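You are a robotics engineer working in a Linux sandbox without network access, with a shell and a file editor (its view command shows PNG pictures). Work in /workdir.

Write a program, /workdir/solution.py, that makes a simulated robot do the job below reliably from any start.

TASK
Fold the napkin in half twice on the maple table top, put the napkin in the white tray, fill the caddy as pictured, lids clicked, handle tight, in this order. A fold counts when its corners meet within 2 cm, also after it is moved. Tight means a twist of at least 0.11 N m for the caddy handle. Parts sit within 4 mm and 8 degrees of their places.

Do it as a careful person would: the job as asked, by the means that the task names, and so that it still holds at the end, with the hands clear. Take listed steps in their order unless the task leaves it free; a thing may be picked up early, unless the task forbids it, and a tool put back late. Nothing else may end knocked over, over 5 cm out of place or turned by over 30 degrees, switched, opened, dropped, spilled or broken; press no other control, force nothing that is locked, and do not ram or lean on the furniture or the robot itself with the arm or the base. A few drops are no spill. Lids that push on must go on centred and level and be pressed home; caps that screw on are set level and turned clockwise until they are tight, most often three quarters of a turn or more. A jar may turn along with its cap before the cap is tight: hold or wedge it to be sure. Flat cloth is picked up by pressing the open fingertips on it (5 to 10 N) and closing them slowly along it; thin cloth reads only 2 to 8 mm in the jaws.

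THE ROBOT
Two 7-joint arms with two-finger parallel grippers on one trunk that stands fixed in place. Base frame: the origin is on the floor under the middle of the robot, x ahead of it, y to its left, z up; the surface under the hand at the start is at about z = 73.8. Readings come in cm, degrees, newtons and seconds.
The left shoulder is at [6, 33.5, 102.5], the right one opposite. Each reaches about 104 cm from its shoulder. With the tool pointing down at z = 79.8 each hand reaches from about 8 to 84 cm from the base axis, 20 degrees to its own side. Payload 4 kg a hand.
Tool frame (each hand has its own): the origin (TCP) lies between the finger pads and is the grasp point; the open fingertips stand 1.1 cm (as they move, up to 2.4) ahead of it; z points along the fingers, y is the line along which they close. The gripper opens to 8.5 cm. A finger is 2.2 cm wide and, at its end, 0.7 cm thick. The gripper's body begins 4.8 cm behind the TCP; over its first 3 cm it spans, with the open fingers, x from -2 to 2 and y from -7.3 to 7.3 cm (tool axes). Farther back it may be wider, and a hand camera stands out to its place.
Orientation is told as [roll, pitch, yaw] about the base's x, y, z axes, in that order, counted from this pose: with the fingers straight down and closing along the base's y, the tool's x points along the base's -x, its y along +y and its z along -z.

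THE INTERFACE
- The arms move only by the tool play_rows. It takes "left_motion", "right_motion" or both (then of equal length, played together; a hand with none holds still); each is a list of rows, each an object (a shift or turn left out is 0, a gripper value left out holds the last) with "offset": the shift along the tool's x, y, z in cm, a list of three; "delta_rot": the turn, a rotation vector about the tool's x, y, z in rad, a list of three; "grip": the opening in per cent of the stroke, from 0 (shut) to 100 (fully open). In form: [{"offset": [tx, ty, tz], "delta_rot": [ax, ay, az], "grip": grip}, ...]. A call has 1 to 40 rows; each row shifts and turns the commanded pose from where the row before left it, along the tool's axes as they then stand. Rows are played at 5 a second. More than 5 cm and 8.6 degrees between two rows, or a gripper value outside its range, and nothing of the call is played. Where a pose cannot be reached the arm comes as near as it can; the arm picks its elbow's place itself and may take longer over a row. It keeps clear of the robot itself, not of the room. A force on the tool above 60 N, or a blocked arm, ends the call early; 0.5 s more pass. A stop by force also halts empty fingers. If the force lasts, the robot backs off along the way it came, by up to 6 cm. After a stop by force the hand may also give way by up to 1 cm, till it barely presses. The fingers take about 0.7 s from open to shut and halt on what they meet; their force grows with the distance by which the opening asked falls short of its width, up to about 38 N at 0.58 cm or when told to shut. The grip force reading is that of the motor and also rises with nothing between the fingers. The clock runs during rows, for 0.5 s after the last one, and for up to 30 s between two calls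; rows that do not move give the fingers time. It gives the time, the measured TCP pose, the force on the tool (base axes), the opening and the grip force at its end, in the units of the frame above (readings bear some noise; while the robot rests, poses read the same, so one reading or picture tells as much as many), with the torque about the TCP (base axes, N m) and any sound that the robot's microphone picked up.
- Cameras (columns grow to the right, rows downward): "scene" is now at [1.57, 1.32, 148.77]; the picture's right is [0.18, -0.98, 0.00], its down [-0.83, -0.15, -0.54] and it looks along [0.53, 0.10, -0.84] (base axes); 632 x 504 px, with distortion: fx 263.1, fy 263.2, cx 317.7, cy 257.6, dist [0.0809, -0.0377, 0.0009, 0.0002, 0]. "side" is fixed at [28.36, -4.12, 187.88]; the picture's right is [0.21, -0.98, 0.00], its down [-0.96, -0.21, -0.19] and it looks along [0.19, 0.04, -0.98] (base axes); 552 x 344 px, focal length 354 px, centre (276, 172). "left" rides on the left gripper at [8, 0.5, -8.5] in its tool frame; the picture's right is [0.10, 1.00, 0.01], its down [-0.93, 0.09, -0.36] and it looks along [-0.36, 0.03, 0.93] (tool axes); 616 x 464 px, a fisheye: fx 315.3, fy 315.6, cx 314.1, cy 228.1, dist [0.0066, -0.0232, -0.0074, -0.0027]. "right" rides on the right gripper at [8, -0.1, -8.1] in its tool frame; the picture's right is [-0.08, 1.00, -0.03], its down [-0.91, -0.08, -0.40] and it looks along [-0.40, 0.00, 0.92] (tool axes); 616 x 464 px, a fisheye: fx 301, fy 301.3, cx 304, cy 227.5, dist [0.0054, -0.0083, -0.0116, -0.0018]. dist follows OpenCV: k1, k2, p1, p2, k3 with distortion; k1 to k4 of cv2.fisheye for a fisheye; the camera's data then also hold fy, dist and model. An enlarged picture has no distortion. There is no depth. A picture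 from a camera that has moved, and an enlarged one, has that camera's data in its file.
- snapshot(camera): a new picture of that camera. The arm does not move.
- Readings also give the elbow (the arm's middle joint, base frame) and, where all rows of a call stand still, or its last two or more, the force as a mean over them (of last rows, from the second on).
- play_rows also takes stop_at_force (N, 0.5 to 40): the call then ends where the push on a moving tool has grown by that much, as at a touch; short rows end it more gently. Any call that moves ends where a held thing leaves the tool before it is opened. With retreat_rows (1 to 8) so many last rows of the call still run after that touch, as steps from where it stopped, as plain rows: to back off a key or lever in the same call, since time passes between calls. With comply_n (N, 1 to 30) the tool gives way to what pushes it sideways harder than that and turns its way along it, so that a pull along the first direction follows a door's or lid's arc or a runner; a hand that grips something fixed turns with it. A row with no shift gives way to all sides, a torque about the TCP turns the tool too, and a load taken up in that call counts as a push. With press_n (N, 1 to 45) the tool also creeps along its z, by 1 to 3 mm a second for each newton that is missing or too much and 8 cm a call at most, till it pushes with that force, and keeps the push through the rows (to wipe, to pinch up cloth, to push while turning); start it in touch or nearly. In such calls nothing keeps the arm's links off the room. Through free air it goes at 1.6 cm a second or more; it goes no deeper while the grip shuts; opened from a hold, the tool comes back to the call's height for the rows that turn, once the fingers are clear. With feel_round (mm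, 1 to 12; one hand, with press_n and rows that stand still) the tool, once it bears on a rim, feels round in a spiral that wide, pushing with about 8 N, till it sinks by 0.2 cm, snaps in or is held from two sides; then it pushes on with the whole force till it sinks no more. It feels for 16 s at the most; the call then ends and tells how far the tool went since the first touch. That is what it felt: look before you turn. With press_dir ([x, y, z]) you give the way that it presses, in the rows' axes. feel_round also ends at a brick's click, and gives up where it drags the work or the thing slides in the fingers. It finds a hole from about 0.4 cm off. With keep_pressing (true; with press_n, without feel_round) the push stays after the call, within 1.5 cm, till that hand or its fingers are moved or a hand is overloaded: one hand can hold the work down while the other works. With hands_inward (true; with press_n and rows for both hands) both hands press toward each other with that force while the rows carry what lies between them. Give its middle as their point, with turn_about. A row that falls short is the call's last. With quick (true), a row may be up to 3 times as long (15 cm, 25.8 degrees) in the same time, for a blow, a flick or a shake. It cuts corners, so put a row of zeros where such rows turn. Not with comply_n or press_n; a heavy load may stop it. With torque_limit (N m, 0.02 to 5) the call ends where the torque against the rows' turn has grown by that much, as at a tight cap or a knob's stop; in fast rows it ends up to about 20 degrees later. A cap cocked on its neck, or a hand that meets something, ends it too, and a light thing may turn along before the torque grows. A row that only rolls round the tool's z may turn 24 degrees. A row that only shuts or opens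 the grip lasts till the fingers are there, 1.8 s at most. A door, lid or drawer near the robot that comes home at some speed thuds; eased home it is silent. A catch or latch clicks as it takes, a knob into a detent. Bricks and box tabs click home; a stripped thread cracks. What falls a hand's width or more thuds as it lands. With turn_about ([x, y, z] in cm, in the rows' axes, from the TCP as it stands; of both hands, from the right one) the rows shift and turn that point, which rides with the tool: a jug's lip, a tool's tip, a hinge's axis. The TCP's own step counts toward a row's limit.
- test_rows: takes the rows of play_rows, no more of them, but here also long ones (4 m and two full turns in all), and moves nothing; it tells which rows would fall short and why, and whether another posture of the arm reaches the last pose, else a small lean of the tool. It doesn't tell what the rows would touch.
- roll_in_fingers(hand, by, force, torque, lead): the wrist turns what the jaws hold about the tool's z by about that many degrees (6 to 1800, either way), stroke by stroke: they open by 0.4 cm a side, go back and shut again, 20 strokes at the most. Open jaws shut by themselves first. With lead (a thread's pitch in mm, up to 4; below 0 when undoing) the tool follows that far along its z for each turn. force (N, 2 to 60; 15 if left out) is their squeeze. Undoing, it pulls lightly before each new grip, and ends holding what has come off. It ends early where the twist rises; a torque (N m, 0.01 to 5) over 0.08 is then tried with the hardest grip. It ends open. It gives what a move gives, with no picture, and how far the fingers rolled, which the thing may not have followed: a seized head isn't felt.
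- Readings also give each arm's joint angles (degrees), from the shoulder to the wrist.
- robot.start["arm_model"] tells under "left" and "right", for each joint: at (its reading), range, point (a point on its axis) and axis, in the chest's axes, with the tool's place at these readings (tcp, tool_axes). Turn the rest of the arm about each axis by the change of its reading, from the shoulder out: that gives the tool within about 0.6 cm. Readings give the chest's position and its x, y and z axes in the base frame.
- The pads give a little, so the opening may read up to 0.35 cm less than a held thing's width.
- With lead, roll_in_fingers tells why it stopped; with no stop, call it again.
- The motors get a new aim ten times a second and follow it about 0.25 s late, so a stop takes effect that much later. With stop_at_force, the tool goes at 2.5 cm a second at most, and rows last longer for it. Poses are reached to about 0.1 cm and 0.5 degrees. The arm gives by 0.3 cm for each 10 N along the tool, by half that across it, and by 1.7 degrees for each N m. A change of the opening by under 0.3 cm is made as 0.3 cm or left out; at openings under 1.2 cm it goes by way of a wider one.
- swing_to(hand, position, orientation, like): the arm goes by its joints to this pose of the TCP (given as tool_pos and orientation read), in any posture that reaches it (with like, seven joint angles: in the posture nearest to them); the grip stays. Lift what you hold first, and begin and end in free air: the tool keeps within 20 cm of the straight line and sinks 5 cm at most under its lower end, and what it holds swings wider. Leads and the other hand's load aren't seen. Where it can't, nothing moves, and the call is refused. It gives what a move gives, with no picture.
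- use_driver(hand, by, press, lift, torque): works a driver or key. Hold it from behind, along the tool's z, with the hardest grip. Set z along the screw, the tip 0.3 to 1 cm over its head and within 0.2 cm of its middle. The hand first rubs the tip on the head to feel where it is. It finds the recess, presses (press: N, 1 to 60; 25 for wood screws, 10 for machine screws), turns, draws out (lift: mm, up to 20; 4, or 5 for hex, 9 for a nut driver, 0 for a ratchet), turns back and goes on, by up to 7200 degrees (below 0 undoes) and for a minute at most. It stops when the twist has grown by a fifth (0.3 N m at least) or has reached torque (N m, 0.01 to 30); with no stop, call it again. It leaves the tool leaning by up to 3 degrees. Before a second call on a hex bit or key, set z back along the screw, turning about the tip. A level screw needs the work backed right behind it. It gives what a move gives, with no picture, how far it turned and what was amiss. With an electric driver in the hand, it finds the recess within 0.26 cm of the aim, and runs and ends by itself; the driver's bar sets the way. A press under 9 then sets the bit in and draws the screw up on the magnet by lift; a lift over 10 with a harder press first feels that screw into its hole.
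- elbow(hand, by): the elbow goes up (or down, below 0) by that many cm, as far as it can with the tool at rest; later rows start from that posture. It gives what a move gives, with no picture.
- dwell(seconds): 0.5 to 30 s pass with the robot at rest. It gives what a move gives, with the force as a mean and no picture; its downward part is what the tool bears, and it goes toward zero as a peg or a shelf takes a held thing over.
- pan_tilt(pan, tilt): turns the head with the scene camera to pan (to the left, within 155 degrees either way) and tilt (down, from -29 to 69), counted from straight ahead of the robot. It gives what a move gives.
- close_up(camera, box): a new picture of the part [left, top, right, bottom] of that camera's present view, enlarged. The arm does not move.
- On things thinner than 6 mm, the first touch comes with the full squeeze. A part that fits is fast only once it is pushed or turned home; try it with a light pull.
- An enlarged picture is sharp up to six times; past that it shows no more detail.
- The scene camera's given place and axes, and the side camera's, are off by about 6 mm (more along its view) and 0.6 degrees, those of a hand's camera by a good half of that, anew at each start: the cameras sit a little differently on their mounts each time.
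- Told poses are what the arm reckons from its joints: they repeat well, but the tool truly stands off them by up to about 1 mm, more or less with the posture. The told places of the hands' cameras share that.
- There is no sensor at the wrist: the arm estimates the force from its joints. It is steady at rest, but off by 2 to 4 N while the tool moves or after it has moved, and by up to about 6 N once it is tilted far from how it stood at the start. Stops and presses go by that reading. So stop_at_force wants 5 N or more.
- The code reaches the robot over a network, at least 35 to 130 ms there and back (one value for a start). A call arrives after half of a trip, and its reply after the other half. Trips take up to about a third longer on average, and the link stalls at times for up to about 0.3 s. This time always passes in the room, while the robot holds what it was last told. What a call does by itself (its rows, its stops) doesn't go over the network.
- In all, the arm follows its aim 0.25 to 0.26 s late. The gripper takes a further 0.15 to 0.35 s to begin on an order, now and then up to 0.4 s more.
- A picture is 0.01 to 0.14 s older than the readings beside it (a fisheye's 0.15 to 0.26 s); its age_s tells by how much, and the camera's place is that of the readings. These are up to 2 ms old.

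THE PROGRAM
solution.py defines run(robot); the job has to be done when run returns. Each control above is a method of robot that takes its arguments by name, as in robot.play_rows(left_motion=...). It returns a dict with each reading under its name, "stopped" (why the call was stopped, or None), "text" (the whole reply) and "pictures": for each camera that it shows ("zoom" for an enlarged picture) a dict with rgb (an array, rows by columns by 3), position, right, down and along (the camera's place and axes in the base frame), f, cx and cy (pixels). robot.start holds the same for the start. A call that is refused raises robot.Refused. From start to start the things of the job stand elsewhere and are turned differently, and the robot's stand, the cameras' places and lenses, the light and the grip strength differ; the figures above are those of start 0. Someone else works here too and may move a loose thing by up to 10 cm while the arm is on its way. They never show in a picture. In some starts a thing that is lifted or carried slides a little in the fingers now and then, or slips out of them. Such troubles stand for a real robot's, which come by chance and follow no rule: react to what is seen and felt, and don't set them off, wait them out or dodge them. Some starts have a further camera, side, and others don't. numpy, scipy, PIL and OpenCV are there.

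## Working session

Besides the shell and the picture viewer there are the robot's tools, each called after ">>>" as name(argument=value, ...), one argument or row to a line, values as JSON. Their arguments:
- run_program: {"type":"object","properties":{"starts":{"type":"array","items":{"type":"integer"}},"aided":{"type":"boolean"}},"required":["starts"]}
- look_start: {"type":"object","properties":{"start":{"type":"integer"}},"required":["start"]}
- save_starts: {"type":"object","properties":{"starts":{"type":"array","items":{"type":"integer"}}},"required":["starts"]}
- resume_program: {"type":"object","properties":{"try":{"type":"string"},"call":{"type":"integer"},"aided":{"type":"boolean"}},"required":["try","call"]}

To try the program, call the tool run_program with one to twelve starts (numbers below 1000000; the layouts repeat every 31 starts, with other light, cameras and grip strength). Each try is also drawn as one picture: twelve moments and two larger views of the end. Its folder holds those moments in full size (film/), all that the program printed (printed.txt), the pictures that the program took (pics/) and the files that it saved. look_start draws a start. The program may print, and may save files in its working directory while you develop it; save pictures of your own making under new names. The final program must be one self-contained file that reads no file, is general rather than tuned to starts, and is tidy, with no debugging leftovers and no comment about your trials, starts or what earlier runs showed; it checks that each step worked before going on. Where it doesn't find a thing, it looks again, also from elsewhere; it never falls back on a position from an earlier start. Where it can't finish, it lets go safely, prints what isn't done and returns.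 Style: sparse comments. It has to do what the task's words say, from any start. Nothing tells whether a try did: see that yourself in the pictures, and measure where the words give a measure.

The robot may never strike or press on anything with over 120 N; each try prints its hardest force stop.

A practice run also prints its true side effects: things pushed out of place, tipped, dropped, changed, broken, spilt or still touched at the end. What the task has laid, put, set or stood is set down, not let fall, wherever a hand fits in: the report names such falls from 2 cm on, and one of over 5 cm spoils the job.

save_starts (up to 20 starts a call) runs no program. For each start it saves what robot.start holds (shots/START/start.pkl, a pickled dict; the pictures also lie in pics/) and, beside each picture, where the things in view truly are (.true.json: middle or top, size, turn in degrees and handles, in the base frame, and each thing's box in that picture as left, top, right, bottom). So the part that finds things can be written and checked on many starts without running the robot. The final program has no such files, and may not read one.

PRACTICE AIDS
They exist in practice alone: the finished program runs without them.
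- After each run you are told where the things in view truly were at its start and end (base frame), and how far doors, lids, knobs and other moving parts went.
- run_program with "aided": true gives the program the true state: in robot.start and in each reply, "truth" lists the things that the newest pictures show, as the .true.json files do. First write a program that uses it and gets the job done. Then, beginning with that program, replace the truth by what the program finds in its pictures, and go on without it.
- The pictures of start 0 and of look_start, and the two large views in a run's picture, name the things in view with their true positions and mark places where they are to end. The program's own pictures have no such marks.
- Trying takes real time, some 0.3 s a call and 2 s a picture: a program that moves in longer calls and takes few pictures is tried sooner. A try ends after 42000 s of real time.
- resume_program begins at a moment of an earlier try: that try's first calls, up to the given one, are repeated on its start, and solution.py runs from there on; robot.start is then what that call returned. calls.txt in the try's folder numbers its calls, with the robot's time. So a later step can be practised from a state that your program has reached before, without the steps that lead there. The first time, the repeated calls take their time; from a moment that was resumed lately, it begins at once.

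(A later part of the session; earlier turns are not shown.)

```bash
cd /workdir && sed -n 100,150p src/e_site.py && sed -n 610,1082p src/i_napkin.py
```

```text
        return self.room(np.insert(np.asarray(xy, float), 2, self.table.z, axis=-1), 0., skip)

    def clearance(self, pos, axes, gap, skip=(), load=()):
        """The room that the hand and its load have at each of many poses."""
        balls = np.vstack([hand_balls(gap), *load])
        centres = pos[:, None] + np.einsum('nij,mj->nmi', axes, balls[:, :3])
        in_channel = np.clip(np.minimum(-self.table.local(centres)[..., 0], centres[..., 0] - STAND_FRONT), 0, None)
        over_table = np.hypot(np.maximum(centres[..., 2] - self.table.z, 0), in_channel) - balls[:, 3]
        over_table = np.where(balls[:, 2] < -4, over_table, 30)
        return np.minimum(self.room(centres, balls[:, 3], skip), over_table).min(1)

    def stances(self, arm, point, depth, yaws, leans, gap, skip=(), best_lean=0.):
        """Poses that have the point this deep along the fingers, each with a cost for strain and lack of room."""
        axes = tool(yaws, leans)
        pos = point - axes[..., 2] * depth
        room = self.clearance(pos, axes, gap, skip)
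        cost = (arm.strain(pos, axes, yaws) + 0.6 * np.linalg.norm(leans - best_lean, axis=1)
                + 80 * np.maximum(0, 0.5 - room) + 5 * np.maximum(0, 2 - room))
        return [Stance(*stance) for stance in zip(cost, pos, axes)]

    def stance(self, *arguments, **options):
        return min(self.stances(*arguments, **options), key=lambda stance: stance.cost)

    def route(self, arm, pos, R, gap=None, skip=(), load=()):
        """Poses that lead up, across and down to a pose; a longer way would also clear a shaker that has been moved."""
        widest, lowest = max(arm.gap, gap or 0), min(arm.pos[2], pos[2])
        if norm((pos - arm.pos)[:2]) > 6:
            balls = np.vstack([hand_balls(widest), *load])
            lowest = max(lowest, *(self.level(SHAKER_HEIGHT + 0.7) + (balls[:, 3] - balls[:, :3] @ axes[2]).max()
                                   for axes in (arm.axes, R)))
        for z in lowest + np.arange(0, 42, 1.5):
            first = arm.within_reach(at(arm.pos, max(z, arm.pos[2])), arm.axes)
            last = arm.within_reach(at(pos, max(z, pos[2])), R)
            across = arm.detour(last, R, (first, arm.axes), 1.5)
            room = self.clearance(*map(np.array, zip(*across)), widest, skip, load)
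            if room.min() > 1:
                break
        poses = arm.path(first) if norm(first - arm.pos) > 0.1 else []
        poses += poses[-1:] + arm.detour(last, R, (first, arm.axes), 3.5 if len(load) else 4.5)
        return poses + (poses[-1:] + arm.path(pos, R, start=poses[-1]) if norm(last - pos) > 0.1 else [])

    def travel(self, arm, pos, R, gap=None, skip=(), load=()):
        for _ in range(2):
            poses = self.route(arm, pos, R, gap, skip, load)
            stopped = arm.play(arm.rows(poses + poses[-1:] * 2, gap))
            if stopped and len(load):
                raise Trouble(stopped)
            if norm(arm.pos - pos) < 0.8 and angle_between(arm.axes, R) < 2.5:
                return
            blocked = norm(arm.force) > 9
            self.unwind(arm, pos, R)
            site.look_at_tray()
            if norm(site.tray.xy - tray.xy) > 1.5:
                log('tray moved', site.tray.xy - tray.xy, done, len(spots))  # DEV
                spots, tray, rise = spots + site.tray.xy - tray.xy, site.tray, min(rise + 2, 7)
                done = min(np.linalg.norm(spots - self.arm.tip[:2], axis=1).argmin() + 2, len(spots) - 1)
            if done >= len(spots):
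                break


class Folder:
    """Spreads the napkin, folds it twice and lays it in the tray."""

    def __init__(self, picker):
        self.picker, self.site, self.draper = picker, picker.site, Draper(picker.site)
        self.hidden, self.moved = self.site.cloth.spots[::40], set()
        self.misses, self.merits, self.hems_taken, self.slant = [], dict.fromkeys(self.site.bot.arms, 0), 0, 0
        self.folds, self.foldings, self.place, self.corners_toward, self.corner_spread = 0, 0, None, 0., 0.
        self.claims = self.claim_room()

    def lane(self):
        """How far from the table's end the spread napkin best fits between the caddy and the tray."""
        site, table = self.site, self.site.table
        posts = site.posts(['napkin', *site.parts])
        depth, side = table.local(posts).T
        middles = np.arange(table.local(site.caddy.xy)[1], table.local(site.tray.xy)[1], 0.5)
        overlap = np.maximum(0, NAPKIN / 2 + 2.5 + posts[:, 2] - np.abs(side - middles[:, None]))
        weights = np.interp(depth, [14, 19, 32, 38], [7, 1, 0.6, 0])
        return middles[np.argmin((overlap * weights).max(1) - 0.001 * middles)]

    def intrusion(self, name, spots, claims):
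        """How far a part at each of these spots reaches into the lane or into claimed room."""
        kind, (depth, side) = KINDS[name[0]], self.site.table.local(spots).T
        aside = np.linalg.norm(np.array(spots)[:, None, :2] - claims[:, :2], axis=2) - kind.radius
        apart = np.hypot(np.maximum(0, aside), np.maximum(0, claims[:, 2] - self.site.level(kind.height)))
        return np.maximum((claims[:, 3] - apart).max(1), np.minimum(side - self.lane() + NAPKIN / 2 + 4, 40 - depth))

    def strays(self, claims):
        """The parts that lie in the way."""
        return [name for name, part in self.site.parts.items()
                if self.intrusion(name, part_posts(name, part), claims).max() > 0]

    def claim_room(self):
        """The room for taking up overhanging corners, where that is easy and few parts have to make way."""
        cleared = copy.copy(self.site)
        cleared.parts = {}
        places = [self.place_for(kind, Draper(cleared), lambda place: 12 * len(self.strays(place.claims())))
                  for kind in (Turner, Tower)]
        return np.vstack([place.claims() for place in places])

    def put_aside(self, name):
        def wanted(spots):
            margin = 2.5 if name[0] == 'shaker' else 1
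            overlap = np.maximum(0, self.intrusion(name, spots, self.claims) + margin)
            return -20 * overlap - 0.05 * self.site.table.local(spots)[:, 1]

        self.moved.add(name)
        self.picker.move(name, *self.picker.free_spot(name, wanted))

    def effort(self, name):
        """How hard a part is to grip; a low one with cloth close round it may be half covered."""
        part, cloth = self.site.parts[name], self.site.cloth
        around = np.sum(np.linalg.norm(cloth.spots - part.xy, axis=1) < 3.5) * cloth.cell ** 2
        return min(grip.cost for grip in self.picker.grips(name, part)) + 15 * around * (name[0] != 'shaker')

    def clear_lane(self):
        """Move the parts aside that can be gripped; true when none is left in the way or hidden."""
        if self.picker.name:
            self.picker.recover()
        while self.moved:
            with contextlib.suppress(Trouble):
                name = self.moved.pop()
                if not self.site.state_of(name):
                    self.picker.search(name)
        if len(self.site.parts) == 2 * len(WELLS) + 1:
            self.hidden = self.hidden[:0]
        for _ in range(12):
            costs = {name: self.effort(name) for name in self.strays(self.claims)}
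            log('strays', {title(n): round(c) for n, c in costs.items()}) if costs else 0  # DEV
            if not costs or min(costs.values()) > 70:
                break
            try:
                self.picker.persist(self.put_aside, min(costs, key=costs.get), tries=2)
            except Trouble:
                self.picker.recover()
                return False
        log('parts', len(self.site.parts), len(self.hidden)) if len(self.site.parts) < 9 else 0  # DEV
        return not self.strays(self.claims) and len(self.hidden) < 8

    def is_free(self, spots):
        site = self.site
        by_rim = site.in_tray(spots, 0.) & ~site.in_tray(spots, -5.)
        return (site.room_at(spots, ['napkin']) > 0.8) & ~by_rim & (site.table.local(spots)[:, 0] > 2.4)

    def tips(self):
        """Pinches across the cloth's outermost points, the thinnest being worth the most."""
        cloth, tips = self.site.cloth, []
        spots = cloth.footprint()[::5]
        free = spots[self.is_free(spots)]
        for end in free[np.unique(np.argmax(free @ way(np.arange(0, 360, 15)), axis=0))] if len(free) else []:
            xy = free[np.linalg.norm(free - end, axis=1) < 5.5].mean(0)
            area = 5 * cloth.cell ** 2 * np.sum(np.linalg.norm(spots - end, axis=1) < 6)
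            if all(norm(xy - other.pinch.xy) > 1 for other in tips):
                tips.append(Hold(35 - area, Pinch(xy, heading(end - xy) + 90, 5.4, 14, False), heading(xy - end)))
        return tips

    def hem_holds(self):
        border = self.site.cloth.border
        plainness = ndimage.minimum_filter1d(border.plainness, 3, mode='wrap')
        return [Hold(30 * plain - 5, Pinch(xy + 0.85 * way(yaw + 90), yaw, 5.6, 14, False), yaw + 90)
                for xy, yaw, plain in zip(border.xy, border.yaw, plainness) if plain > 0.55]

    def corner_hold(self, corner, edge, slant=0):
        """A pinch on one of a corner's hems, far enough from the corner to leave that uncreased."""
        border, toward, side = self.site.cloth.border, corner.yaw + 90 * edge, 2 * edge - 1
        xy = corner.xy + spun((5.6, -0.85 * side), toward) - 2.35 * way(toward + side * slant)
        plainness = border.plainness[np.linalg.norm(border.xy - xy - 0.5 * way(toward), axis=1).argmin()]
        return Hold(20 + 60 * plainness - slant, Pinch(xy, toward + side * slant, 4.7, 14, True), corner.yaw + 45, side)

    def ply_holds(self):
        """Light pinches well inside the cloth, which take its upper ply alone and so undo a fold."""
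        spots, worth = self.site.cloth.inner_spots(), 150 if self.folds else -100
        return [Hold(worth, Pinch(spots[np.argmax(spots @ way(yaw))], yaw + 45, 4.5, 7, False), yaw + 180)
                for yaw in self.site.table.yaw + np.array([135, -135])]

    def holds(self, arm):
        """Where a hand pinches next: best at a corner next to the one that is held, else at the cloth's trailing end.

        The cloth only hangs flat if each hand has the hem that is to be its side hem.
        """
        site, holds = self.site, self.tips() + self.hem_holds() + self.ply_holds()
        holder = arm.other if arm.other in self.draper.held else None
        for corner, edge in itertools.product(site.cloth.corners, (0, 1)):
            hold = self.corner_hold(corner, edge)
            gain = 20 if hold.side == arm.side else -40
            if holder and hold.side == arm.side:
                gain += np.interp(norm(holder.tip - at(corner.xy, site.table.z)), [16, 24, 30], [0, 40, 70])
            holds.append(hold._replace(worth=hold.worth + gain))
        spots = np.array([hold.pinch.xy for hold in holds])
        misses = sum(np.linalg.norm(spots - miss, axis=1) < 2.5 for miss in self.misses)
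        flaws = 60 * misses + 400 * ~self.is_free(spots)
        if holder:
            apart = np.linalg.norm(spots - holder.tip[:2], axis=1)
            too_near = (apart < 15) | ((holder.tip[:2] - spots) @ site.table.inward < 0)
            flaws = flaws + 2.5 * site.table.local(spots)[:, 0] + np.abs(apart - 27) + 500 * too_near
        return sorted((hold._replace(worth=hold.worth - flaw) for hold, flaw in zip(holds, flaws)),
                      key=lambda hold: -hold.worth)

    def plan(self, left, right):
        return self.draper.plan(dict(zip(self.site.bot.arms, (left, right))), self.site.table.spot(8, self.lane()))

    def take_corner(self):
        """Pinch the napkin with a free hand; false if it offers no hold."""
        site, draper, goal = self.site, self.draper, self.site.table.spot(8, self.lane())
        holder, self.misses = next(iter(draper.held), None), []
        for harder in (0, 3, 3, 4):
            options = []
            for arm, hold in [(arm, hold) for arm in site.bot.arms if arm is not holder for hold in self.holds(arm)]:
                if all(-hold.worth < option[0] for option in options):
                    spin = wrap(site.table.yaw + 180 - hold.inward) + 90 * arm.side
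                    plan = draper.plan({arm: hold.pinch._replace(force=hold.pinch.force + harder)}, goal, spin)
                    options.append((plan.cost - hold.worth, arm, plan, hold))
            cost, arm, plan, hold = min(options, key=lambda option: option[0], default=[np.inf] * 4)
            if cost > 250:
                break
            log('take', round(cost), plan.pinches[arm][2:], 'proper' * (hold.side == arm.side))  # DEV
            if holder and not self.misses:
                draper.carry(dict(xy=draper.station.xy + 2.5 * unit(plan.pinches[arm].xy - draper.station.xy)))
            try:
                draper.pinch(plan, hold.inward + 90 * arm.side)
                self.merits[arm] = 50 * (hold.side == arm.side)
                return True
            except Missed:
                self.misses.append(plan.pinches[arm].xy)
                self.glance() if holder else self.look()
        return False

    def fetch_corner(self):
        """Slide a near corner to the table's edge and turn it outward, if its hand does not reach it upright."""
        table = self.site.table
        for arm, corner, edge in zip(self.site.bot.arms, self.site.cloth.near_corners(), (1, 0)):
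            side_hem, depth = corner.yaw + 90 * edge, table.local(corner.xy)[0]
            spin, offset = wrap(table.yaw + 10 * arm.side - side_hem), spun((3.5, -4.5 * arm.side), side_hem)
            if norm(corner.xy + 6 * way(side_hem) - arm.shoulder[:2]) > STRETCH and 1.3 < depth < 14 and abs(spin) < 40:
                goal = corner.xy - (depth - 0.3) * table.inward + spun(offset, spin)
                self.draper.slide(corner.xy + offset, side_hem + 90, [(goal, spin)])
                self.look()

    def take_hem(self):
        """Pinch two neighbouring corners at once, where they lie free. A slanting pinch lets a hand reach farther."""
        self.fetch_corner()
        corners, options = self.site.cloth.near_corners(), []
        for slants in itertools.product((0, 15, 30), repeat=2) if corners else ():
            pinches = [self.corner_hold(*place).pinch._replace(force=15 + 2 * self.hems_taken)
                       for place in zip(corners, (1, 0), slants)]
            if self.is_free(np.array([pinch.xy for pinch in pinches])).all():
                options += [(sum(slants), plan) for plan in (self.plan(*pinches), self.plan(*pinches[::-1]))]
        self.slant, plan = min(options, key=lambda option: 2 * option[0] + option[1].cost, default=(0, None))
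        if plan and plan.cost < 140:
            with contextlib.suppress(Missed):
                self.draper.pinch(plan)
        return bool(self.draper.held)

    def draw_in(self, side, depth, height):
        """Pull the napkin along the lane until all of it, or a corner for the free hand, is on the table."""
        table, held = self.site.table, self.draper.held
        for _ in range(7):
            self.glance()
            tail = table.local(self.site.cloth.spots)[:, 0].min()
            if tail > 0.8 or len(held) == 1 and self.holds(next(iter(held)).other)[0].worth > 80:
                break
            depth += (2 if len(held) == 2 else 3.5) - tail
            depth, height = min(depth, 31), height + max(0, depth - 31) / 0.7
            self.draper.carry(dict(xy=table.spot(depth, side), height=height), speed=1.5)

    def trail(self, first, last):
        """Let the napkin hang from one hand and draw it over the table's edge along the lane."""
        table, lane = self.site.table, self.lane()
        channel = table.spot(0, lane + first)[0] - STAND_FRONT
        self.draper.hang(lane + first, 44, -np.clip(channel - 2, 4, 8))
        self.draper.carry(dict(height=34), dict(xy=table.spot(4, lane + first), height=24),
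                          dict(xy=table.spot(14, lane + (first + last) / 2), height=14),
                          dict(xy=table.spot(30, lane + last), height=9, pitch=-10))
        self.draw_in(lane + last, 30, 9)

    def drape(self, widest, depth):
        """Let the napkin hang taut between both hands and lay it out along the lane, unless it is bunched up."""
        draper, lane = self.draper, self.lane()
        draper.hang(lane - 14 + np.clip(draper.station.span, 20, 28) / 2, 33, 8)
        draper.stretch(widest)
        if draper.station.span < 21:
            draper.let_go([min(draper.held, key=self.merits.get)])
            return
        if draper.station.span < WHOLE_HEM:
            draper.carry(dict(xy=self.site.table.spot(3, lane), height=41, span=draper.station.span - 0.3))
            draper.shake()
        excess = max(0, draper.station.span - NAPKIN)
        depth, height = depth - 0.3 * excess, 4.5 + 0.8 * excess
        draper.carry(dict(xy=self.site.table.spot(-5, lane)))
        draper.drag_in(lane, depth, height)
        self.draw_in(lane, depth, height)

    def shift_aside(self):
        """Lay the napkin out lengthwise, off the parts that it hides or crowds."""
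        site, table, lane = self.site, self.site.table, self.lane()
        avoid = np.vstack([self.hidden] + [site.parts[name].xy for name in self.strays(self.claims)] * 100)

        def covers(sides):
            start, end = table.spot(4, lane + sides[0]), table.spot(33, lane + sides[1])
            return np.sum(np.abs((avoid - start) @ perp(unit(end - start))) < 9)

        if self.take_corner():
            self.trail(*min(itertools.product((0, -9, 9), (11, 0, -10)), key=covers))
            self.draper.lay_down()

    def open_hem(self):
        """The near corners of the draped napkin; none if an edge is turned over, which shortens the hem."""
        cloth = self.site.cloth
        pair = cloth.near_corners() if len(self.draper.held) == 2 and cloth.area > 0.6 * NAPKIN ** 2 else ()
        return pair if pair and norm(pair[0].xy - pair[1].xy) > WHOLE_HEM else ()

    def free_one_hand(self):
        """Keep the better hold, or the one that leaves the other hand a good one."""
        draper = self.draper
        weaker = min(draper.held, key=lambda arm: self.holds(arm.other)[0].worth + self.merits[arm])
        if draper.station.span > NAPKIN:
            draper.carry(dict(span=NAPKIN + 2, height=draper.station.height - 0.4 * (draper.station.span - NAPKIN)))
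        draper.let_go([weaker])

    def hand_over(self):
        """Pass the napkin from hand to hand while it lies doubled; once it lies singly, that would only twist it."""
        draper = self.draper
        for _ in range(6):
            if len(draper.held) == 2:
                self.free_one_hand()
            if not self.take_corner():
                break
            self.folds = 0
            if len(draper.held) == 2:
                with contextlib.suppress(Slipped):
                    self.drape(41, 25)
            if len(draper.held) == 1:
                self.trail(*next(iter(draper.held)).side * np.array([-4, 7]))
            if not draper.held or self.site.cloth.area > 0.56 * NAPKIN ** 2 and 0 < draper.station.span < 34:
                break
            self.merits = {arm: merit - 20 for arm, merit in self.merits.items()}

    def free_length(self):
        """How much cloth lies between the hands and the near hem; None unless both hold it squarely by their corners.

        A side hem that runs over the caddy cannot be judged.
        """
        site, station = self.site, self.draper.station
        lengths = np.array([(station.xy - corner.xy) @ site.table.inward
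                            for corner, arm in zip(self.open_hem(), site.bot.arms)
                            if site.room_at(np.linspace(corner.xy, arm.tip[:2], 20), ['napkin', 'tray']).min() > 0]
                           or [FREE_LENGTH])
        log('lengths', lengths, 'span %.1f' % station.span, 'side', np.array([(c.xy - station.xy) @ site.table.leftward for c in self.open_hem()]))  # DEV
        is_square = station.span > WHOLE_HEM - 0.05 * self.slant and np.abs(lengths - FREE_LENGTH).max() < 0.8
        return lengths.mean() if is_square else None

    def place_for(self, kind, draper, surcharge=lambda place: 0):
        """Where along the table's edge a hand best takes overhanging corners; only the left one can tow to the tray."""
        table, lane, bot = self.site.table, self.lane(), self.site.bot
        arms, sides = (bot.arms, range(6, 29, 2)) if kind is Turner else ([bot.left], range(-16, 29, 2))
        places = [kind(draper, arm, table.spot(-kind.OVERHANG, lane + arm.side * side),
                       table.yaw + arm.side * kind.SKEW) for arm, side in itertools.product(arms, sides)]
        costs = [place.cost() + surcharge(place) + 0.3 * abs(table.local(place.corner)[1] - lane) for place in places]
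        log('place', kind.__name__, places[np.argmin(costs)].arm.name, round(table.local(places[np.argmin(costs)].corner)[1]), round(min(costs)))  # DEV
        return places[np.argmin(costs)]

    def packet(self):
        """The folded napkin, if its corners meet. Plies that do not meet make it too large or break its checks.

        The limits begin with a margin of safety, which shrinks each time that the napkin is folded anew.
        """
        site, packet, leeway = self.site, self.site.cloth.packet(self.site.table.yaw), min(self.foldings - 1, 4)
        excess = np.array([packet.length - NAPKIN / max(1, self.folds), packet.depth - NAPKIN / 2])
        if self.folds == 2 and site.in_tray(site.cloth.spots.mean(0), -4.):
            fits = np.abs(excess).max() < 3 and packet.area > 0.2 * NAPKIN ** 2
        else:
            droop = 1.5 * (site.table.local(packet.hem)[:, 0].max() < -1)
            fits = (np.all(excess > (-1.2, -1.2 - droop)) and excess.max() < 0.4 + 0.6 * self.folds + 0.1 * leeway
                    and excess.sum() < 1.2 + 0.8 * self.folds and packet.area > 0.92 * packet.length * packet.depth)
        is_neat = packet.flatness > 0.76 - 0.05 * (self.folds + leeway) and self.corner_spread < 2 + 0.1 * leeway
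        return packet if self.folds and fits and is_neat else None

    def fold_once(self, length):
        """Draw half of the napkin in and carry its hem back, so that both hems hang over the table's edge alike."""
        draper, table = self.draper, self.site.table
        self.place = self.place_for(Turner, draper)
        side = table.local(self.place.corner + NAPKIN / 2 * self.place.frame[0])[1]
        draper.hang(side, 33)
        draper.drag_in(side, length - 4.35)
        self.glance()
        corners(self.site, 'half')  # DEV
        depths, sides = table.local(self.site.cloth.spots).T
        sides = np.clip(sides[np.abs(depths - 3) < 2] - side, -17, 17)
        side += np.clip((sides.min(initial=0) + sides.max(initial=0)) / 2, -1, 1)
        draper.carry(*(dict(xy=table.spot(inward, side), height=height, pitch=-10) for inward, height in BACK_ARCH),
                     speed=1.5)
        corners(self.site, 'down')  # DEV
        draper.drop_hem()
        self.folds, self.foldings, self.corner_spread = 1, self.foldings + 1, 0.
        corners(self.site, 'opened')  # DEV
        self.slide_strip(np.array([table.spot(-5.2, side + end * NAPKIN / 2) for end in (1, -1)]))

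    def slide_strip(self, hem):
        """Bring the once folded napkin to where one end overhangs, pressing near the end that has farther to go."""
        table, side = self.site.table, self.place.arm.side
        corner, far = hem[::side]
        yaw = heading(hem[0] - hem[1]) - 90
        spin = wrap(table.yaw + side * Turner.SKEW - yaw)
        amiss = np.array([0, NAPKIN * way(Turner.SKEW)[1]]) - Turner.OVERHANG - table.local(hem[::side])[:, 0]
        offset = (far - corner) * (1 + abs(amiss[1]) / np.abs(amiss).sum()) / 3 + 9 * way(yaw)
        along = (self.place.corner - corner) @ table.leftward
        shift = spun((amiss[0] + 0.15 * np.sign(amiss[0]), along * (abs(along) > 1.5)), table.yaw)
        self.draper.slide(corner + offset, yaw + 90, [(corner + shift + spun(offset, spin), spin)])

    def fold_again(self, strip):
        """A deep strip has one short ply, which must overhang too; a shallow one has a hem that hangs out of sight."""
        self.place = self.place or self.place_for(Turner, self.draper)
        table, arm = self.site.table, self.place.arm
        hem = strip.hem + np.interp(strip.depth - NAPKIN / 2, [-3, 0, 0.5, 1.1], [-3, 0, 0, 0.5]) * way(strip.yaw)
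        askew = wrap(strip.yaw - table.yaw) - arm.side * Turner.SKEW
        inward, along = table.local(hem[::arm.side][0]) - table.local(self.place.corner)
        if -0.45 < inward < 0.35 and abs(along) < 2.5 and abs(askew) < 3:
            self.place, (corner, target) = None, strip.hem[::arm.side]
            turner = Turner(self.draper, arm, corner, strip.yaw)
            covered = turner.turn_over(target)
            self.look()
            if self.site.cloth.area < 0.43 * NAPKIN ** 2:
                self.folds, self.corners_toward = 2, strip.yaw - 135 * arm.side
                self.corner_spread = pdist([*covered, *turner.outer_corners(covered.mean(0))]).max()
            log('seen spread %.1f' % self.corner_spread)  # DEV
        else:
            self.slide_strip(hem)

    def into_tray(self, square):
        """Slide the napkin's corners over the table's edge, turned to the left, and tow it from there."""
        site, table = self.site, self.site.table
        middle = square.hem.mean(0) + 8.2 * way(square.yaw)
        toward = self.corners_toward + wrap(square.yaw + 45 - self.corners_toward, 90)
        spin = wrap(table.yaw + Tower.SKEW + 135 - toward)
        place = self.place_for(Tower, self.draper)
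        here = Tower(self.draper, place.arm, square.hem[0], square.yaw)
        overhangs = abs(spin) < 10 and abs((here.corner - place.corner) @ table.inward) < 0.5
        if site.in_tray(middle, -4.):
            self.draper.slide(middle, square.yaw, [(site.tray.xy, wrap(site.tray.yaw - square.yaw, 90))])
        elif site.in_tray(middle, 4.):
            self.folds = 0
        elif overhangs and here.cost() < place.cost() + 25:
            here.tow()
        else:
            halfway = [(table.spot(10, self.lane()), spin / 2)] * int(abs(spin) > 45)
            goal = place.corner + (square.length / 2, 8.2) @ place.frame
            self.draper.slide(middle, square.yaw, [*halfway, (goal, spin)])
            self.corners_toward = toward + spin

    def look(self):
        site = self.site
        if self.folds:
            site.park()
            site.look_at_tray()
            with contextlib.suppress(Trouble):
                site.look_at_cloth(site.table.spot(12, self.lane()), 32)
                site.look_at_cloth(site.cloth.spots.mean(0), 17)
        else:
            site.survey()
        if site.cloth.area < SMALLEST_HEAP:
            site.explore()
        self.hidden = self.hidden[site.cloth.read(site.cloth.mask, self.hidden) > 0.5]
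        snapshot(self.site); p = self.site.cloth.packet(self.site.table.yaw)  # DEV
        log('packet', self.site.table.local(p.hem).round(1).tolist(), np.round(p[2:], 2)) if self.folds else 0  # DEV
        corner_zoom(site) if self.folds == 2 else 0  # DEV

    def glance(self):
        self.site.look_at_cloth(self.site.table.spot(17, self.lane()))
        snapshot(self.site)  # DEV

    def start_over(self):
        if not self.clear_lane():
            self.shift_aside()
        elif not self.folds and self.hems_taken < 3 and self.take_hem():
            self.hems_taken += 1
            self.drape(NAPKIN, 29.8)
            if not self.open_hem():
                self.hems_taken += 1
            elif length := self.free_length():
                self.fold_once(length)
        else:
            self.hems_taken = 0
            self.hand_over()
        self.put_down()

    def is_hanging(self):
        station = self.draper.station
        return bool(self.draper.held) and (station.height > 20 or self.site.table.local(station.xy)[0] < 15)

    def put_down(self):
        """Lay down what is still held; where it hangs, draw it onto the table first."""
        draper = self.draper
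        for attempt in range(3):
            with contextlib.suppress(Trouble):
                if self.is_hanging() and (attempt or draper.stuck or len(draper.held) == 2):
                    draper.unwind(self.lane())
                if self.is_hanging():
                    self.trail(0, 0)
        draper.stuck = None
        if draper.held:
            draper.lay_down()

    def is_done(self):
        return bool(self.folds == 2 and self.packet()) and self.site.in_tray(self.site.cloth.spots, 0.).mean() > 0.97

    def fold_away(self):
        """Take the napkin on step by step, each time from how it is seen to lie."""
        stages = []
        for _ in range(60):
            stages.append(self.folds)
            packet = self.packet() if stages[-10:] != [self.folds] * 10 else None
            try:
                if packet:
                    (self.fold_again if self.folds == 1 else self.into_tray)(packet)
                else:
                    self.start_over()
            except Trouble as trouble:
                print(f'{trouble}; looking again')
                self.put_down()
            self.look()
            if self.is_done():
                return
            if SPY.over(): break  # DEV
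        raise Trouble('the napkin does not lie folded in the tray')
```

```bash
cd /workdir && sed -n 120,209p src/g_caddy.py && cat src/j_main.py
```

```text
    def screw_handle(self):
        if HANDLE in self.site.fitted:
            self.return_to_knob()
        else:
            self.mount_handle()
            self.home = self.home._replace(xy=self.site.caddy.xy)
            self.spin_on()
        for _ in range(10):
            if self.tighten():
                return self.set_caddy_back()
            self.regrip_knob()
        self.picker.let_go(4.6)
        raise Trouble('the handle does not get tight')

    def set_caddy_back(self):
        """Where the caddy has turned along, lift it by its handle and set it down as it stood."""
        arm, site, home = self.arm, self.site, self.home
        self.regrip_knob(60.)
        if abs(wrap(site.caddy.yaw - home.yaw)) > 10 or norm(site.caddy.xy - home.xy) > 2:
            pos, R = at(home.xy, arm.pos[2]), turn(UP, home.yaw - site.caddy.yaw) @ arm.axes
            arm.shift(0.5 * UP, speed=0.3)
            arm.move(pos + 0.5 * UP, R, speed=0.6)
            arm.move(pos - 0.3 * UP, R, speed=0.2, stop_at_force=6)
            site.caddy = home
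        self.picker.let_go(4.6)

    def seat_shaker(self, colour):
        site, picker, name = self.site, self.picker, ('shaker', colour)
        picker.take(name, picker.chooser(name, Sighting(site.well(colour), 0., foot=WELL_FLOOR)))

        def goal():
            return at(site.well(colour), site.level(WELL_FLOOR + SHAKER_HEIGHT))

        stance = self.bring(goal, [])[1](goal())
        self.arm.move(at(stance.pos, self.arm.pos[2]), stance.axes)
        if picker.lower(stance, 3.) > 0.4 and self.feel_in(stance) > 0.4:
            raise Trouble(f'the {title(name)} did not go into its well')
        picker.check_hold()
        site.fitted[name] = WELL_FLOOR + SHAKER_HEIGHT
        picker.let_go()

    def set_lid(self, colour):
        """Set a lid on its shaker; one that lies there without having clicked is set anew."""
        site, picker, name, shaker = self.site, self.picker, ('lid', colour), ('shaker', colour)
        if site.fitted.pop(name, None):
            site.parts[name] = Sighting(site.well(colour), 0., foot=LID_SEAT)
        picker.take(name, picker.chooser(name, Sighting(site.well(colour), 0., foot=LID_SEAT), [shaker]))
        top = site.level(LID_SEAT + LID_HEIGHT)
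        view, seat = self.bring(lambda: at(site.well(colour), top), [shaker])
        seen = site.sight(view, shaker, site.well(colour), 0.6, WELL_FLOOR)
        log('shaker off well', seen and seen.xy - site.well(colour)) if not seen or norm(seen.xy - site.well(colour)) > 0.2 else 0  # DEV
        stance = seat(at(seen.xy if seen else site.well(colour), top))
        self.arm.move(at(stance.pos, self.arm.pos[2]), stance.axes)
        if picker.lower(stance, 2.2, 8) > 0.3 and self.feel_in(stance) > 0.3:
            raise Trouble(f'the {title(name)} does not sit on its shaker')
        picker.check_hold()
        site.fitted[name] = LID_SEAT + LID_HEIGHT
        picker.let_go(rise=2.6)

    def press_lid(self, colour, heard):
        """Press on the lid with the shut fingertips, harder each time until it clicks, and then home."""
        site, arm = self.site, self.arm
        arm.grip(0)
        R = arm.axes
        pos = at(site.well(colour), site.level(LID_SEAT + LID_HEIGHT)) - tip_reach(0) * R[:, 2]
        pos += R[:, 0] * np.clip(15 * R[2, 0], -1, 1)
        arm.move(pos + 0.4 * UP, R, speed=1.)
        press = functools.partial(arm.play, [{}] * 5, press_dir=(R.T @ -UP).tolist())
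        for force in (24, 34, 45):
            press(press_n=force)
            if self.bot.clicks > heard:
                z = arm.pos[2]  # DEV
                press(press_n=max(force, 30))
                log('lid', force, round(z - pos[2], 2), round(arm.pos[2] - pos[2], 2))  # DEV
                break
        arm.move(pos + 6 * UP, R, speed=2.)

    def close_shaker(self, colour):
        heard = self.bot.clicks
        self.set_lid(colour)
        self.press_lid(colour, heard)
        if self.bot.clicks == heard:
            raise Trouble(f'the {colour} lid did not click')

    def build(self):
        self.picker.persist(self.screw_handle)
        for step in (self.seat_shaker, self.close_shaker):
            for colour in sorted(WELLS, key=lambda colour: -norm(self.site.well(colour) - self.arm.shoulder[:2])):
                self.picker.persist(step, colour)


def give_up(site):
    """Bring down whatever the hands still hold, and let go of it."""
    for arm in site.bot.arms:
        with contextlib.suppress(Trouble):
            if arm.gap > 0.08 and arm.reading('gripper_force') > 10:
                arm.move(at(arm.pos, min(arm.pos[2], site.level(2.5))), speed=0.5, stop_at_force=6)
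                arm.grip(arm.gap + 1.5)
                arm.move(arm.within_reach(arm.pos + 8 * UP, arm.axes), speed=2)


def run(robot):
    site = Site(Bot(robot))
    to_do = ['fold the napkin twice and put it in the tray', 'fill the caddy']
    try:
        site.explore()
        site.feel_table()
        site.calibrate()
        assembly = Assembly(Picker(site))
        Folder(assembly.picker).fold_away()
        del to_do[0]
        assembly.build()
        print('The napkin lies folded in the tray and the caddy is filled.')
    except Exception as trouble:
        print(f'Stopped: {trouble}. Not done: {"; ".join(to_do)}.')
        give_up(site)
    with contextlib.suppress(Trouble):
        site.park()
```

```bash
cd /workdir && sed -n 415,612p src/i_napkin.py
```

```text
    def release(self, arms, forward=np.zeros(3)):
        """Draw the fingers off the cloth's end, which then falls forward."""
        self.draper.held = {}
        self.bot.play({arm: [{'grip': min(100, 15 + 12 * arm.gap)}] for arm in arms})
        steps = {arm: forward * max(0, 2.8 + 4 * arm.axes[:, 2] @ forward) - 4 * arm.axes[:, 2] for arm in arms}
        tracks = {arm: arm.path(arm.within_reach(arm.pos + step, arm.axes), rows=6) for arm, step in steps.items()}
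        self.bot.play({arm: arm.rows(track, np.linspace(2, 4.5, 6)) for arm, track in tracks.items()})
        self.bot.move_both({arm: (arm.within_reach(arm.pos + 6 * UP, arm.axes), None) for arm in arms})


class Turner(Overhang):
    """Turns the overhanging end of the once folded napkin over onto the other end."""

    LENGTH, THICKNESS, SKEW, OVERHANG, BITE = NAPKIN, 0.175, 9., 2.9, 2.3
    LEAN, DRIFT, CORNER_DROP, CREASE_DROP = 50., (-0.8, 0.95), (-3.2, -0.25), (-2.4, STRIP_WIDTH - 1.6)

    def side_hems(self):
        """Where the side hems pass while the first fold is made."""
        frame = np.array([self.frame[0], self.site.table.inward])
        return self.corner + list(itertools.product((0, NAPKIN), range(0, 31, 2))) @ frame

    def landing_strain(self):
        yaws, leans = np.full(8, self.yaw - 90 * self.arm.side), np.linspace((-13, 10), (-13, 45), 8) @ self.frame
        axes, tip = tool(yaws, leans), at(self.corner + (NAPKIN - 3, 1) @ self.frame, self.site.level(1.4))
        return self.arm.strain(tip - tip_reach(0) * axes[..., 2], axes, yaws).min()

    def cost(self):
        ends = {self.arm: (NAPKIN - 3, 1), self.arm.other: (NAPKIN - 4, STRIP_WIDTH)}
        far = sum(max(0, norm(self.corner + end @ self.frame - arm.shoulder[:2]) - 66) for arm, end in ends.items())
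        tight = max(0, 2 - self.site.room_at(self.side_hems(), ['napkin', 'tray', 'caddy']).min())
        pinch, goal = self.crease_hold()
        hold = min(stance.cost for stance in self.draper.pinch_stances(self.arm.other, pinch, np.zeros(1), goal))
        far += max(0, norm(goal - self.arm.other.shoulder[:2]) - 55)
        return super().cost() + self.landing_strain() + hold + 2 * far + 40 * tight

    def claims(self):
        return np.vstack([super().claims()] + [(*xy, self.site.table.z, 2.) for xy in self.side_hems()])

    def crease_hold(self):
        pinch = Pinch(self.corner + (1.75, STRIP_WIDTH - 0.8) @ self.frame, self.yaw, 4.7, 10, True)
        return pinch, pinch.xy + 26 * self.frame[0]

    def carry(self, goals):
        """Move both hands' fingertips over an arch to their goals, leaning back more and more."""
        site, arms = self.site, self.bot.arms
        tracks = {arm: [(arm.pos, arm.axes)] for arm in arms}
        tweaks = np.array(list(itertools.product(range(-15, 16, 5), repeat=2)))
        for share, height in ARCH:
            options, costs = [], []
            for arm in arms:
                yaw, lean = yaw_and_lean(arm.axes)
                tip = at(arm.tip[:2] + share * (goals[arm] - arm.tip[:2]), site.level(height))
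                yaws = np.full(len(tweaks), yaw + min(1, 2 * share) * wrap(self.yaw + 90 - yaw, 180))
                lean = lean + share * (((-40, 15) if arm is self.arm else (-self.LEAN, 0)) @ self.frame - lean)
                leans = yaw_and_lean(tracks[arm][-1][1])[1] + tweaks
                options.append(site.stances(arm, tip, tip_reach(0), yaws, leans, 3 * share, ['napkin'], lean))
                costs.append([stance.cost for stance in options[-1]])
            costs = np.add.outer(*costs) + crowding(arms, options, (0, 0), 0)
            best = np.unravel_index(costs.argmin(), costs.shape)
            extend(tracks, {arm: stances[i][1:] for arm, stances, i in zip(arms, options, best)}, 1.8)
        log('arc', round(costs.min()), [(self.frame @ yaw_and_lean(t[-1][1])[1]).round().tolist() for t in tracks.values()])  # DEV
        self.draper.follow(tracks)

    def outer_corners(self, near):
        """The two points that stand out most near the far corner; plies that lie apart leave a notch between them."""
        spots = self.site.cloth.spots
        spots = spots[np.linalg.norm(spots - near, axis=1).argsort()[:1000]]
        ends = spots[(spots @ self.frame.T @ way(np.array([-21, -79, -50]))).argmax(0)]
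        notch = np.linalg.norm(spots[:, None] - np.linspace(*ends[:2], 9), axis=2).min(0).max()
        return ends[:2] if notch > 0.15 else ends[[2, 2]]

    def turn_over(self, target):
        """Gives where the corners lay that are now covered."""
        arm, other, target = self.arm, self.arm.other, target + self.DRIFT @ self.frame
        self.take()
        bites = {arm: np.add(self.CORNER_DROP, (0, (arm.tip[:2] - self.corner) @ self.frame[1])),
                 other: self.CREASE_DROP}
        arm.shift(at(1.1 * self.frame[1], 0))
        try:
            pinch, goal = self.crease_hold()
            self.draper.pleat(self.draper.plan({other: pinch}, goal))
            self.draper.held = dict.fromkeys(self.bot.arms, TOOL_DOWN)
            self.draper.check_hold()
            self.site.look_at_cloth(target + (-6, 6) @ self.frame, 13)
            log('pull'); snapshot(self.site)  # DEV
            lower = self.outer_corners(target)
            if norm(lower.mean(0) - target) < 2:
                target = lower.mean(0)
            with contextlib.suppress(Trouble):
                self.carry({hand: target + bite @ self.frame for hand, bite in bites.items()})
            corners(self.site, 'over')  # DEV
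        finally:
            self.release([hand for hand in self.bot.arms if hand.gap < 2.5])
        return lower - lower.mean(0) + target


class Tower(Overhang):
    """Tows the twice folded napkin by its four corners over the rim into the tray.

    It follows like a trailer whose axle lies a little behind its middle.
    """

    LENGTH, THICKNESS, SKEW, OVERHANG, BITE = NAPKIN / 2, 0.255, 25., 3.7, 2.8
    MIDDLE, AXLE = 11.3, 16.

    def bends(self, first, last, way_in):
        """The corners' places and headings along two arcs of these radii and the line that joins them, or None."""
        facing = self.yaw - 135
        hubs = (self.corner - spun((self.AXLE, first), facing),
                self.site.tray.xy - spun((self.AXLE - self.MIDDLE, last), way_in))
        slant = (last - first) / norm(hubs[1] - hubs[0])
        if abs(slant) > 1:
            return None
        straight = facing - (facing - heading(hubs[1] - hubs[0]) - np.degrees(np.arcsin(slant))) % 360
        yaws = (np.linspace(facing, straight, 9),
                np.linspace(straight, straight - (straight - way_in) % np.copysign(360, last), 9))
        arcs = [hub + spun((self.AXLE, radius), arc).T for hub, radius, arc in zip(hubs, (first, last), yaws)]
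        spots = np.vstack(arcs)
        walked = np.r_[0, np.cumsum(np.linalg.norm(np.diff(spots, axis=0), axis=1))]
        steps = np.linspace(0, walked[-1], int(walked[-1] / 2))
        return np.array([np.interp(steps, walked, values) for values in (*spots.T, np.hstack(yaws))]).T

    def outlines(self, poses):
        """Points round the napkin at each pose; the first four lie on its leading edges."""
        offsets = np.array([(-1, 1), (-1, -1), (-0.6, 0.6), (-0.6, -0.6), (-1.5, 0.5), (-1.5, -0.5), (-2, 0), (0, 0)])
        return np.stack([poses[:, :2] + spun(offset, poses[:, 2]).T for offset in self.MIDDLE * offsets], 1)

    def snags(self, poses):
        """A cost for edges that would tuck under: they may meet only the tray, and that after the corners."""
        site, outlines = self.site, self.outlines(poses)
        outside = np.cumsum(site.in_tray(poses[:, :2], -0.5)) == 0
        room = min(site.room_at(outlines, ['napkin', 'tray']).min(),
                   site.room_at(outlines[outside, :4], ['napkin']).min(initial=9))
        overhang = -site.table.local(outlines)[..., 0].min()
        return 40 * max(0, 1.5 - room) + 4 * max(0, 4 - room) + 8 * max(0, overhang - 4)

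    def landing(self, grip, pose):
        """The cost of holding the corners at a pose, and how far the hand then best lags behind their turn."""
        (yaw, lean), options = yaw_and_lean(grip), []
        tip = at(pose[:2] - 3 * way(pose[2]), self.site.level(1.8))
        for lag in range(0, 91, 30):
            spin = pose[2] - self.yaw + 135 + lag
            leans = np.outer(np.arange(-35, 46, 10), way(heading(lean) + spin))
            stance = self.site.stance(self.arm, tip, tip_reach(0), np.full(len(leans), yaw + spin), leans, 3.,
                                      ['napkin'], leans[-1])
            options.append((stance.cost + 0.5 * lag, lag))
        return min(options)

    def track(self):
        tracks, grip = [], self.stance().axes
        for way_in in self.site.tray.yaw + np.arange(45, 360, 90):
            strain, lag = self.landing(grip, at(self.site.tray.xy + self.MIDDLE * way(way_in), way_in))
            for first, last in itertools.product((1, 4, 8), (-22, -14, 14, 22)):
                poses = self.bends(first, last, way_in)
                if poses is not None:
                    effort = 1.5 * len(poses) + 0.2 * np.abs(np.diff(poses[:, 2])).sum() + 10 / first + 200 / abs(last)
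                    tracks.append(Track(strain + effort + self.snags(poses), poses, lag))
        return min(tracks, key=lambda track: track.cost)

    def cost(self):
        return super().cost() + self.track.cost

    def claims(self):
        return np.vstack([super().claims()]
                         + [(*xy, self.site.table.z, 2.) for xy in np.vstack(self.outlines(self.track.poses))])

    def tow(self):
        arm, draper, (_, poses, lag) = self.arm, self.draper, self.track
        self.take()
        yaw, lean = yaw_and_lean(arm.axes)
        draper.take_station([arm], heading(-lean))
        draper.station = draper.station._replace(pitch=-norm(lean))
        draper.held, draper.steady = {arm: tool(yaw - draper.station.yaw)}, []
        spins = poses[:, 2] - poses[0, 2]
        spots = poses[:, :2] + spun(arm.tip[:2] - self.corner, spins).T
        raised = np.minimum(1, np.cumsum(self.site.in_tray(spots, 7.)) / 2)
        yaws = draper.station.yaw + spins + lag * np.cumsum(raised) / raised.sum()
        pitches = 15 * raised - np.maximum(60, norm(lean) - 5 * np.arange(len(spots)))
        log('track', round(_), lag, self.site.table.local(spots[[0, len(spots) // 2, -1]]).round().tolist(), spins[[len(spots) // 2, -1]].round())  # DEV
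        try:
            self.pursue(spots, yaws, pitches, np.r_[raised[:-2], 0.6, 0.2])
        finally:
            self.release([arm], at(way(poses[-1, 2]), 0))

    def pursue(self, spots, yaws, pitches, raised):
        """Pass along the track. If the tray moves, follow it, and higher, in case the cloth has caught its rim."""
        site, tray, done, rise = self.site, self.site.tray, 0, 2.7
        for _ in range(16):
            stations = [dict(xy=xy, yaw=yaw, pitch=pitch, height=1.3 + rise * up + max(0, -60 - pitch) / 8)
                        for xy, yaw, pitch, up in zip(spots, yaws, pitches, raised)]
            if self.arm.reading('elbow')[2] < self.arm.shoulder[2]:
                self.arm.raise_elbow()
            self.draper.carry(*stations[done:done + 3], speed=1.2)
            done += 3
            site.look_at_tray()
            if norm(site.tray.xy - tray.xy) > 1.5:
                log('tray moved', site.tray.xy - tray.xy, done, len(spots))  # DEV
```

```bash
cd /workdir && grep -n "fitted" src/*.py && cat dev/s1.py | head -60 && ls runs | tail -30
```

```text
src/e_site.py:55:        self.fitted = {}
src/e_site.py:70:                  for name, top in self.fitted.items() if name not in skip]
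src/e_site.py:247:        return next((other for other in (*self.parts, *self.fitted)
src/e_site.py:278:        claims += [(self.well(name[1]), 1.7, height) for name, top in self.fitted.items() if name != HANDLE
src/g_caddy.py:55:        site.fitted[HANDLE] = CADDY_HEIGHT + HANDLE_LENGTH
src/g_caddy.py:117:            del site.fitted[HANDLE]
src/g_caddy.py:122:        if HANDLE in self.site.fitted:
src/g_caddy.py:159:        site.fitted[name] = WELL_FLOOR + SHAKER_HEIGHT
src/g_caddy.py:165:        if site.fitted.pop(name, None):
src/g_caddy.py:177:        site.fitted[name] = LID_SEAT + LID_HEIGHT
import glob,re,pickle
rows=[]
for f in sorted(glob.glob('/workdir/runs/1[3-5]*/log.txt')):
    L=[l.strip() for l in open(f) if not l.startswith('  #')]
    run=f.split('/')[-2]
    for i,l in enumerate(L):
        if l.startswith('pull'):
            naps=[];seen=None;towed=False;pk=[]
            for m in L[i+1:]:
                if m.startswith(('take ','pinched','pull')): break
                if m.startswith('seen spread'): seen=float(m.split()[-1])
                if m.startswith('track'): towed=True
                if m.startswith('packet'): pk.append(m)
                g=re.match(r'NAP (\d+) call \d+ (\S+) .*spread (\S+)',m)
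                if g: naps.append((int(g[1]),float(g[2]),float(g[3]),towed))
                elif re.match(r'NAP \d',m): naps.append((int(m.split()[1]),0,99,towed))
            if len(naps)>1: rows.append((run,seen,naps,pk))
pickle.dump(rows,open('/tmp/rows.pkl','wb'))
print(len(rows))
acc=[r for r in rows if r[2][-1][3]]
print(len(acc))
for r in sorted([r for r in rows if r[1] is not None],key=lambda r:r[1]):
    n=r[2]; print('%.1f/%.1f/%s'%(r[1],n[1][2],('%.1f'%n[-1][2]) if n[-1][3] else '-'),end='  ')
print()
print(' '.join('%.1f>%.1f'%(r[2][1][2],r[2][-1][2]) for r in sorted(acc,key=lambda r:r[2][1][2]) if int(r[0][:3])>=140))
155_start205
155_start207
156_start218
156_start219
156_start221
156_start225
156_start229
156_start230
156_start234
156_start236
156_start239
156_start243
156_start245
156_start247
157_start201
157_start216
157_start239
157_start247
158_start248
158_start249
158_start250
158_start251
158_start252
158_start253
158_start254
158_start255
158_start256
158_start257
158_start258
158_start259
```

```bash
cd /workdir && python3 dev/s1.py; sed -n 40,100p src/e_site.py; sed -n 150,175p src/e_site.py
```

```text
100
54
0.0/32.1/-  0.1/1.8/1.2  0.1/0.5/0.8  0.1/1.1/1.8  0.1/3.1/3.2  0.2/0.6/0.4  0.3/0.5/-  0.3/4.6/-  0.4/31.7/-  0.4/0.9/1.0  0.5/1.4/1.9  0.6/2.1/2.3  0.6/0.9/0.7  0.7/7.0/-  0.8/1.2/1.0  0.8/0.8/-  0.8/0.9/-  0.9/2.0/-  0.9/0.8/1.0  0.9/0.9/0.9  1.0/1.0/1.7  1.1/0.9/1.1  1.1/1.0/1.1  1.1/1.8/1.4  1.1/0.7/6.6  1.2/1.0/2.1  1.3/1.5/-  1.5/1.2/-  1.5/1.4/1.5  1.5/1.0/1.1  1.6/0.9/1.9  1.6/1.3/1.6  1.8/2.3/1.2  2.0/1.7/1.9  2.1/1.9/2.0  2.2/2.4/-  2.3/1.7/-  2.3/2.6/-  2.5/0.7/-  2.7/0.4/-  
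0.5>0.8 0.6>0.4 0.7>6.6 0.8>0.9 0.8>1.0 0.9>1.9 0.9>1.1 0.9>1.0 0.9>0.7 0.9>0.9 1.0>1.0 1.0>1.1 1.0>2.1 1.0>1.1 1.0>1.7 1.1>1.1 1.1>1.5 1.1>1.0 1.1>1.8 1.2>1.5 1.2>1.0 1.3>0.9 1.3>1.7 1.3>1.6 1.4>1.4 1.4>1.3 1.4>1.1 1.4>1.5 1.4>1.9 1.5>1.7 1.5>1.7 1.5>1.3 1.5>1.6 1.6>1.7 1.7>1.9 1.7>1.9 1.8>1.9 1.8>1.4 1.8>1.2 1.9>3.4 1.9>2.0 1.9>2.0 2.1>1.8 2.1>2.3 2.2>2.1 2.3>2.4 2.3>1.2 2.6>2.4 3.1>3.2
def tilted(yaws, tilts):
    """All these yaws with all these leans about the line along which the fingers close."""
    yaws, tilts = (np.ravel(v).astype(float) for v in np.meshgrid(yaws, tilts))
    return yaws, (way(yaws) * tilts).T


class Site:
    """What stands where on the table, and how the hands get about between it."""

    def __init__(self, bot):
        self.bot = bot
        self.ahead = bot.state['head pan, tilt'][0]
        self.table = self.caddy = self.tray = self.cloth = self.scene = self.arm = self.stood_at = None
        self.heap, self.refuted = [], []
        self.parts = {}
        self.fitted = {}

    def level(self, height):
        return (self.table.z if self.table else ROUGH_TABLE_HEIGHT) + height

    def well(self, colour):
        return self.caddy.xy + spun(WELLS[colour], self.caddy.yaw)

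    def in_tray(self, xy, margin):
        return np.abs((xy - self.tray.xy) @ way(self.tray.yaw + np.array([0, 90]))).max(-1) < TRAY_HALF + margin

    def posts(self, skip=()):
        """Everything on the table as upright cylinders: x, y, radius and height."""
        posts = [post for name, part in self.parts.items() if name not in skip for post in part_posts(name, part)]
        posts += [(*(self.caddy.xy if name == HANDLE else self.well(name[1])), KINDS[name[0]].radius, top)
                  for name, top in self.fitted.items() if name not in skip]
        if 'caddy' not in skip:
            posts += [(*(self.caddy.xy + spun(offset, self.caddy.yaw)), 1.7, CADDY_HEIGHT)
                      for offset in itertools.product(np.linspace(-5.1, 5.1, 5), repeat=2)]
        if 'tray' not in skip:
            rim = Outline.square(TRAY_HALF - 0.6, 0.3, 14).placed(self.tray.xy, self.tray.yaw)
            posts += [(p.real, p.imag, 0.8, TRAY_HEIGHT) for p in rim.points]
        if 'napkin' not in skip:
            posts += self.heap
        return np.reshape(posts, (-1, 4))

    def room(self, centres, radii, skip=()):
        """The distance from each ball to the nearest thing on the table."""
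        heights = centres[..., 2] - self.table.z
        room = np.full(heights.shape, 30.)
        posts = self.posts(skip)
        flat = centres.reshape(-1, 3)[:, :2]
        posts = posts[np.all((posts[:, :2] > flat.min(0) - 10) & (posts[:, :2] < flat.max(0) + 10), axis=1)]
        for x, y, radius, top in posts:
            aside, above = np.hypot(centres[..., 0] - x, centres[..., 1] - y) - radius, heights - top
            room = np.minimum(room, np.hypot(np.maximum(aside, 0), np.maximum(above, 0))
                              + np.minimum(np.maximum(aside, above), 0))
        for foot, yaw in self.table.boards:
            behind, across = ((centres[..., :2] - foot) @ way(yaw + a) for a in (0, 90))
            beyond = np.array([(BOARD_SLOPE * heights - behind - 0.5) * 0.89, behind - BOARD_FOOT,
                               np.abs(across) - BOARD_HALF - 0.5, heights - BOARD_HEIGHT])
            room = np.minimum(room, np.linalg.norm(np.maximum(beyond, 0), axis=0) + np.minimum(beyond.max(0), 0))
        return room - radii

    def room_at(self, xy, skip=()):
        return self.room(np.insert(np.asarray(xy, float), 2, self.table.z, axis=-1), 0., skip)
            self.unwind(arm, pos, R)
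            if blocked:
                break
        raise Trouble(f'the {arm.name} hand does not reach its place')

    def unwind(self, arm, pos, R):
        """Take up a fresh posture high above a pose."""
        arm.move(arm.within_reach(at(arm.pos, max(arm.pos[2], self.level(30))), arm.axes))
        with contextlib.suppress(Trouble):
            arm.swing(arm.within_reach(at(pos, max(pos[2], self.level(34))), R), R)

    def parking(self, arm):
        bearing = arm.side * 38 + self.ahead * (1.5 if arm.side * self.ahead > 0 else 0.5)
        return at(arm.shoulder[:2] + 35 * way(bearing), ROUGH_TABLE_HEIGHT + 33), tool(bearing + 180)

    def park(self, *arms):
        """Take the hands out of the head camera's view."""
        motions = {}
        for arm in arms or self.bot.arms:
            pos, R = self.parking(arm)
            if norm(arm.pos - pos) > 2:
                motions[arm] = arm.rows(self.route(arm, pos, R) if self.tray else arm.path(pos, R))
        if motions:
            self.bot.play(motions)
        for arm in motions:
            if arm.joints[5] < 0 or arm.joints[1] < -10 or norm(arm.pos - self.parking(arm)[0]) > 5:
```

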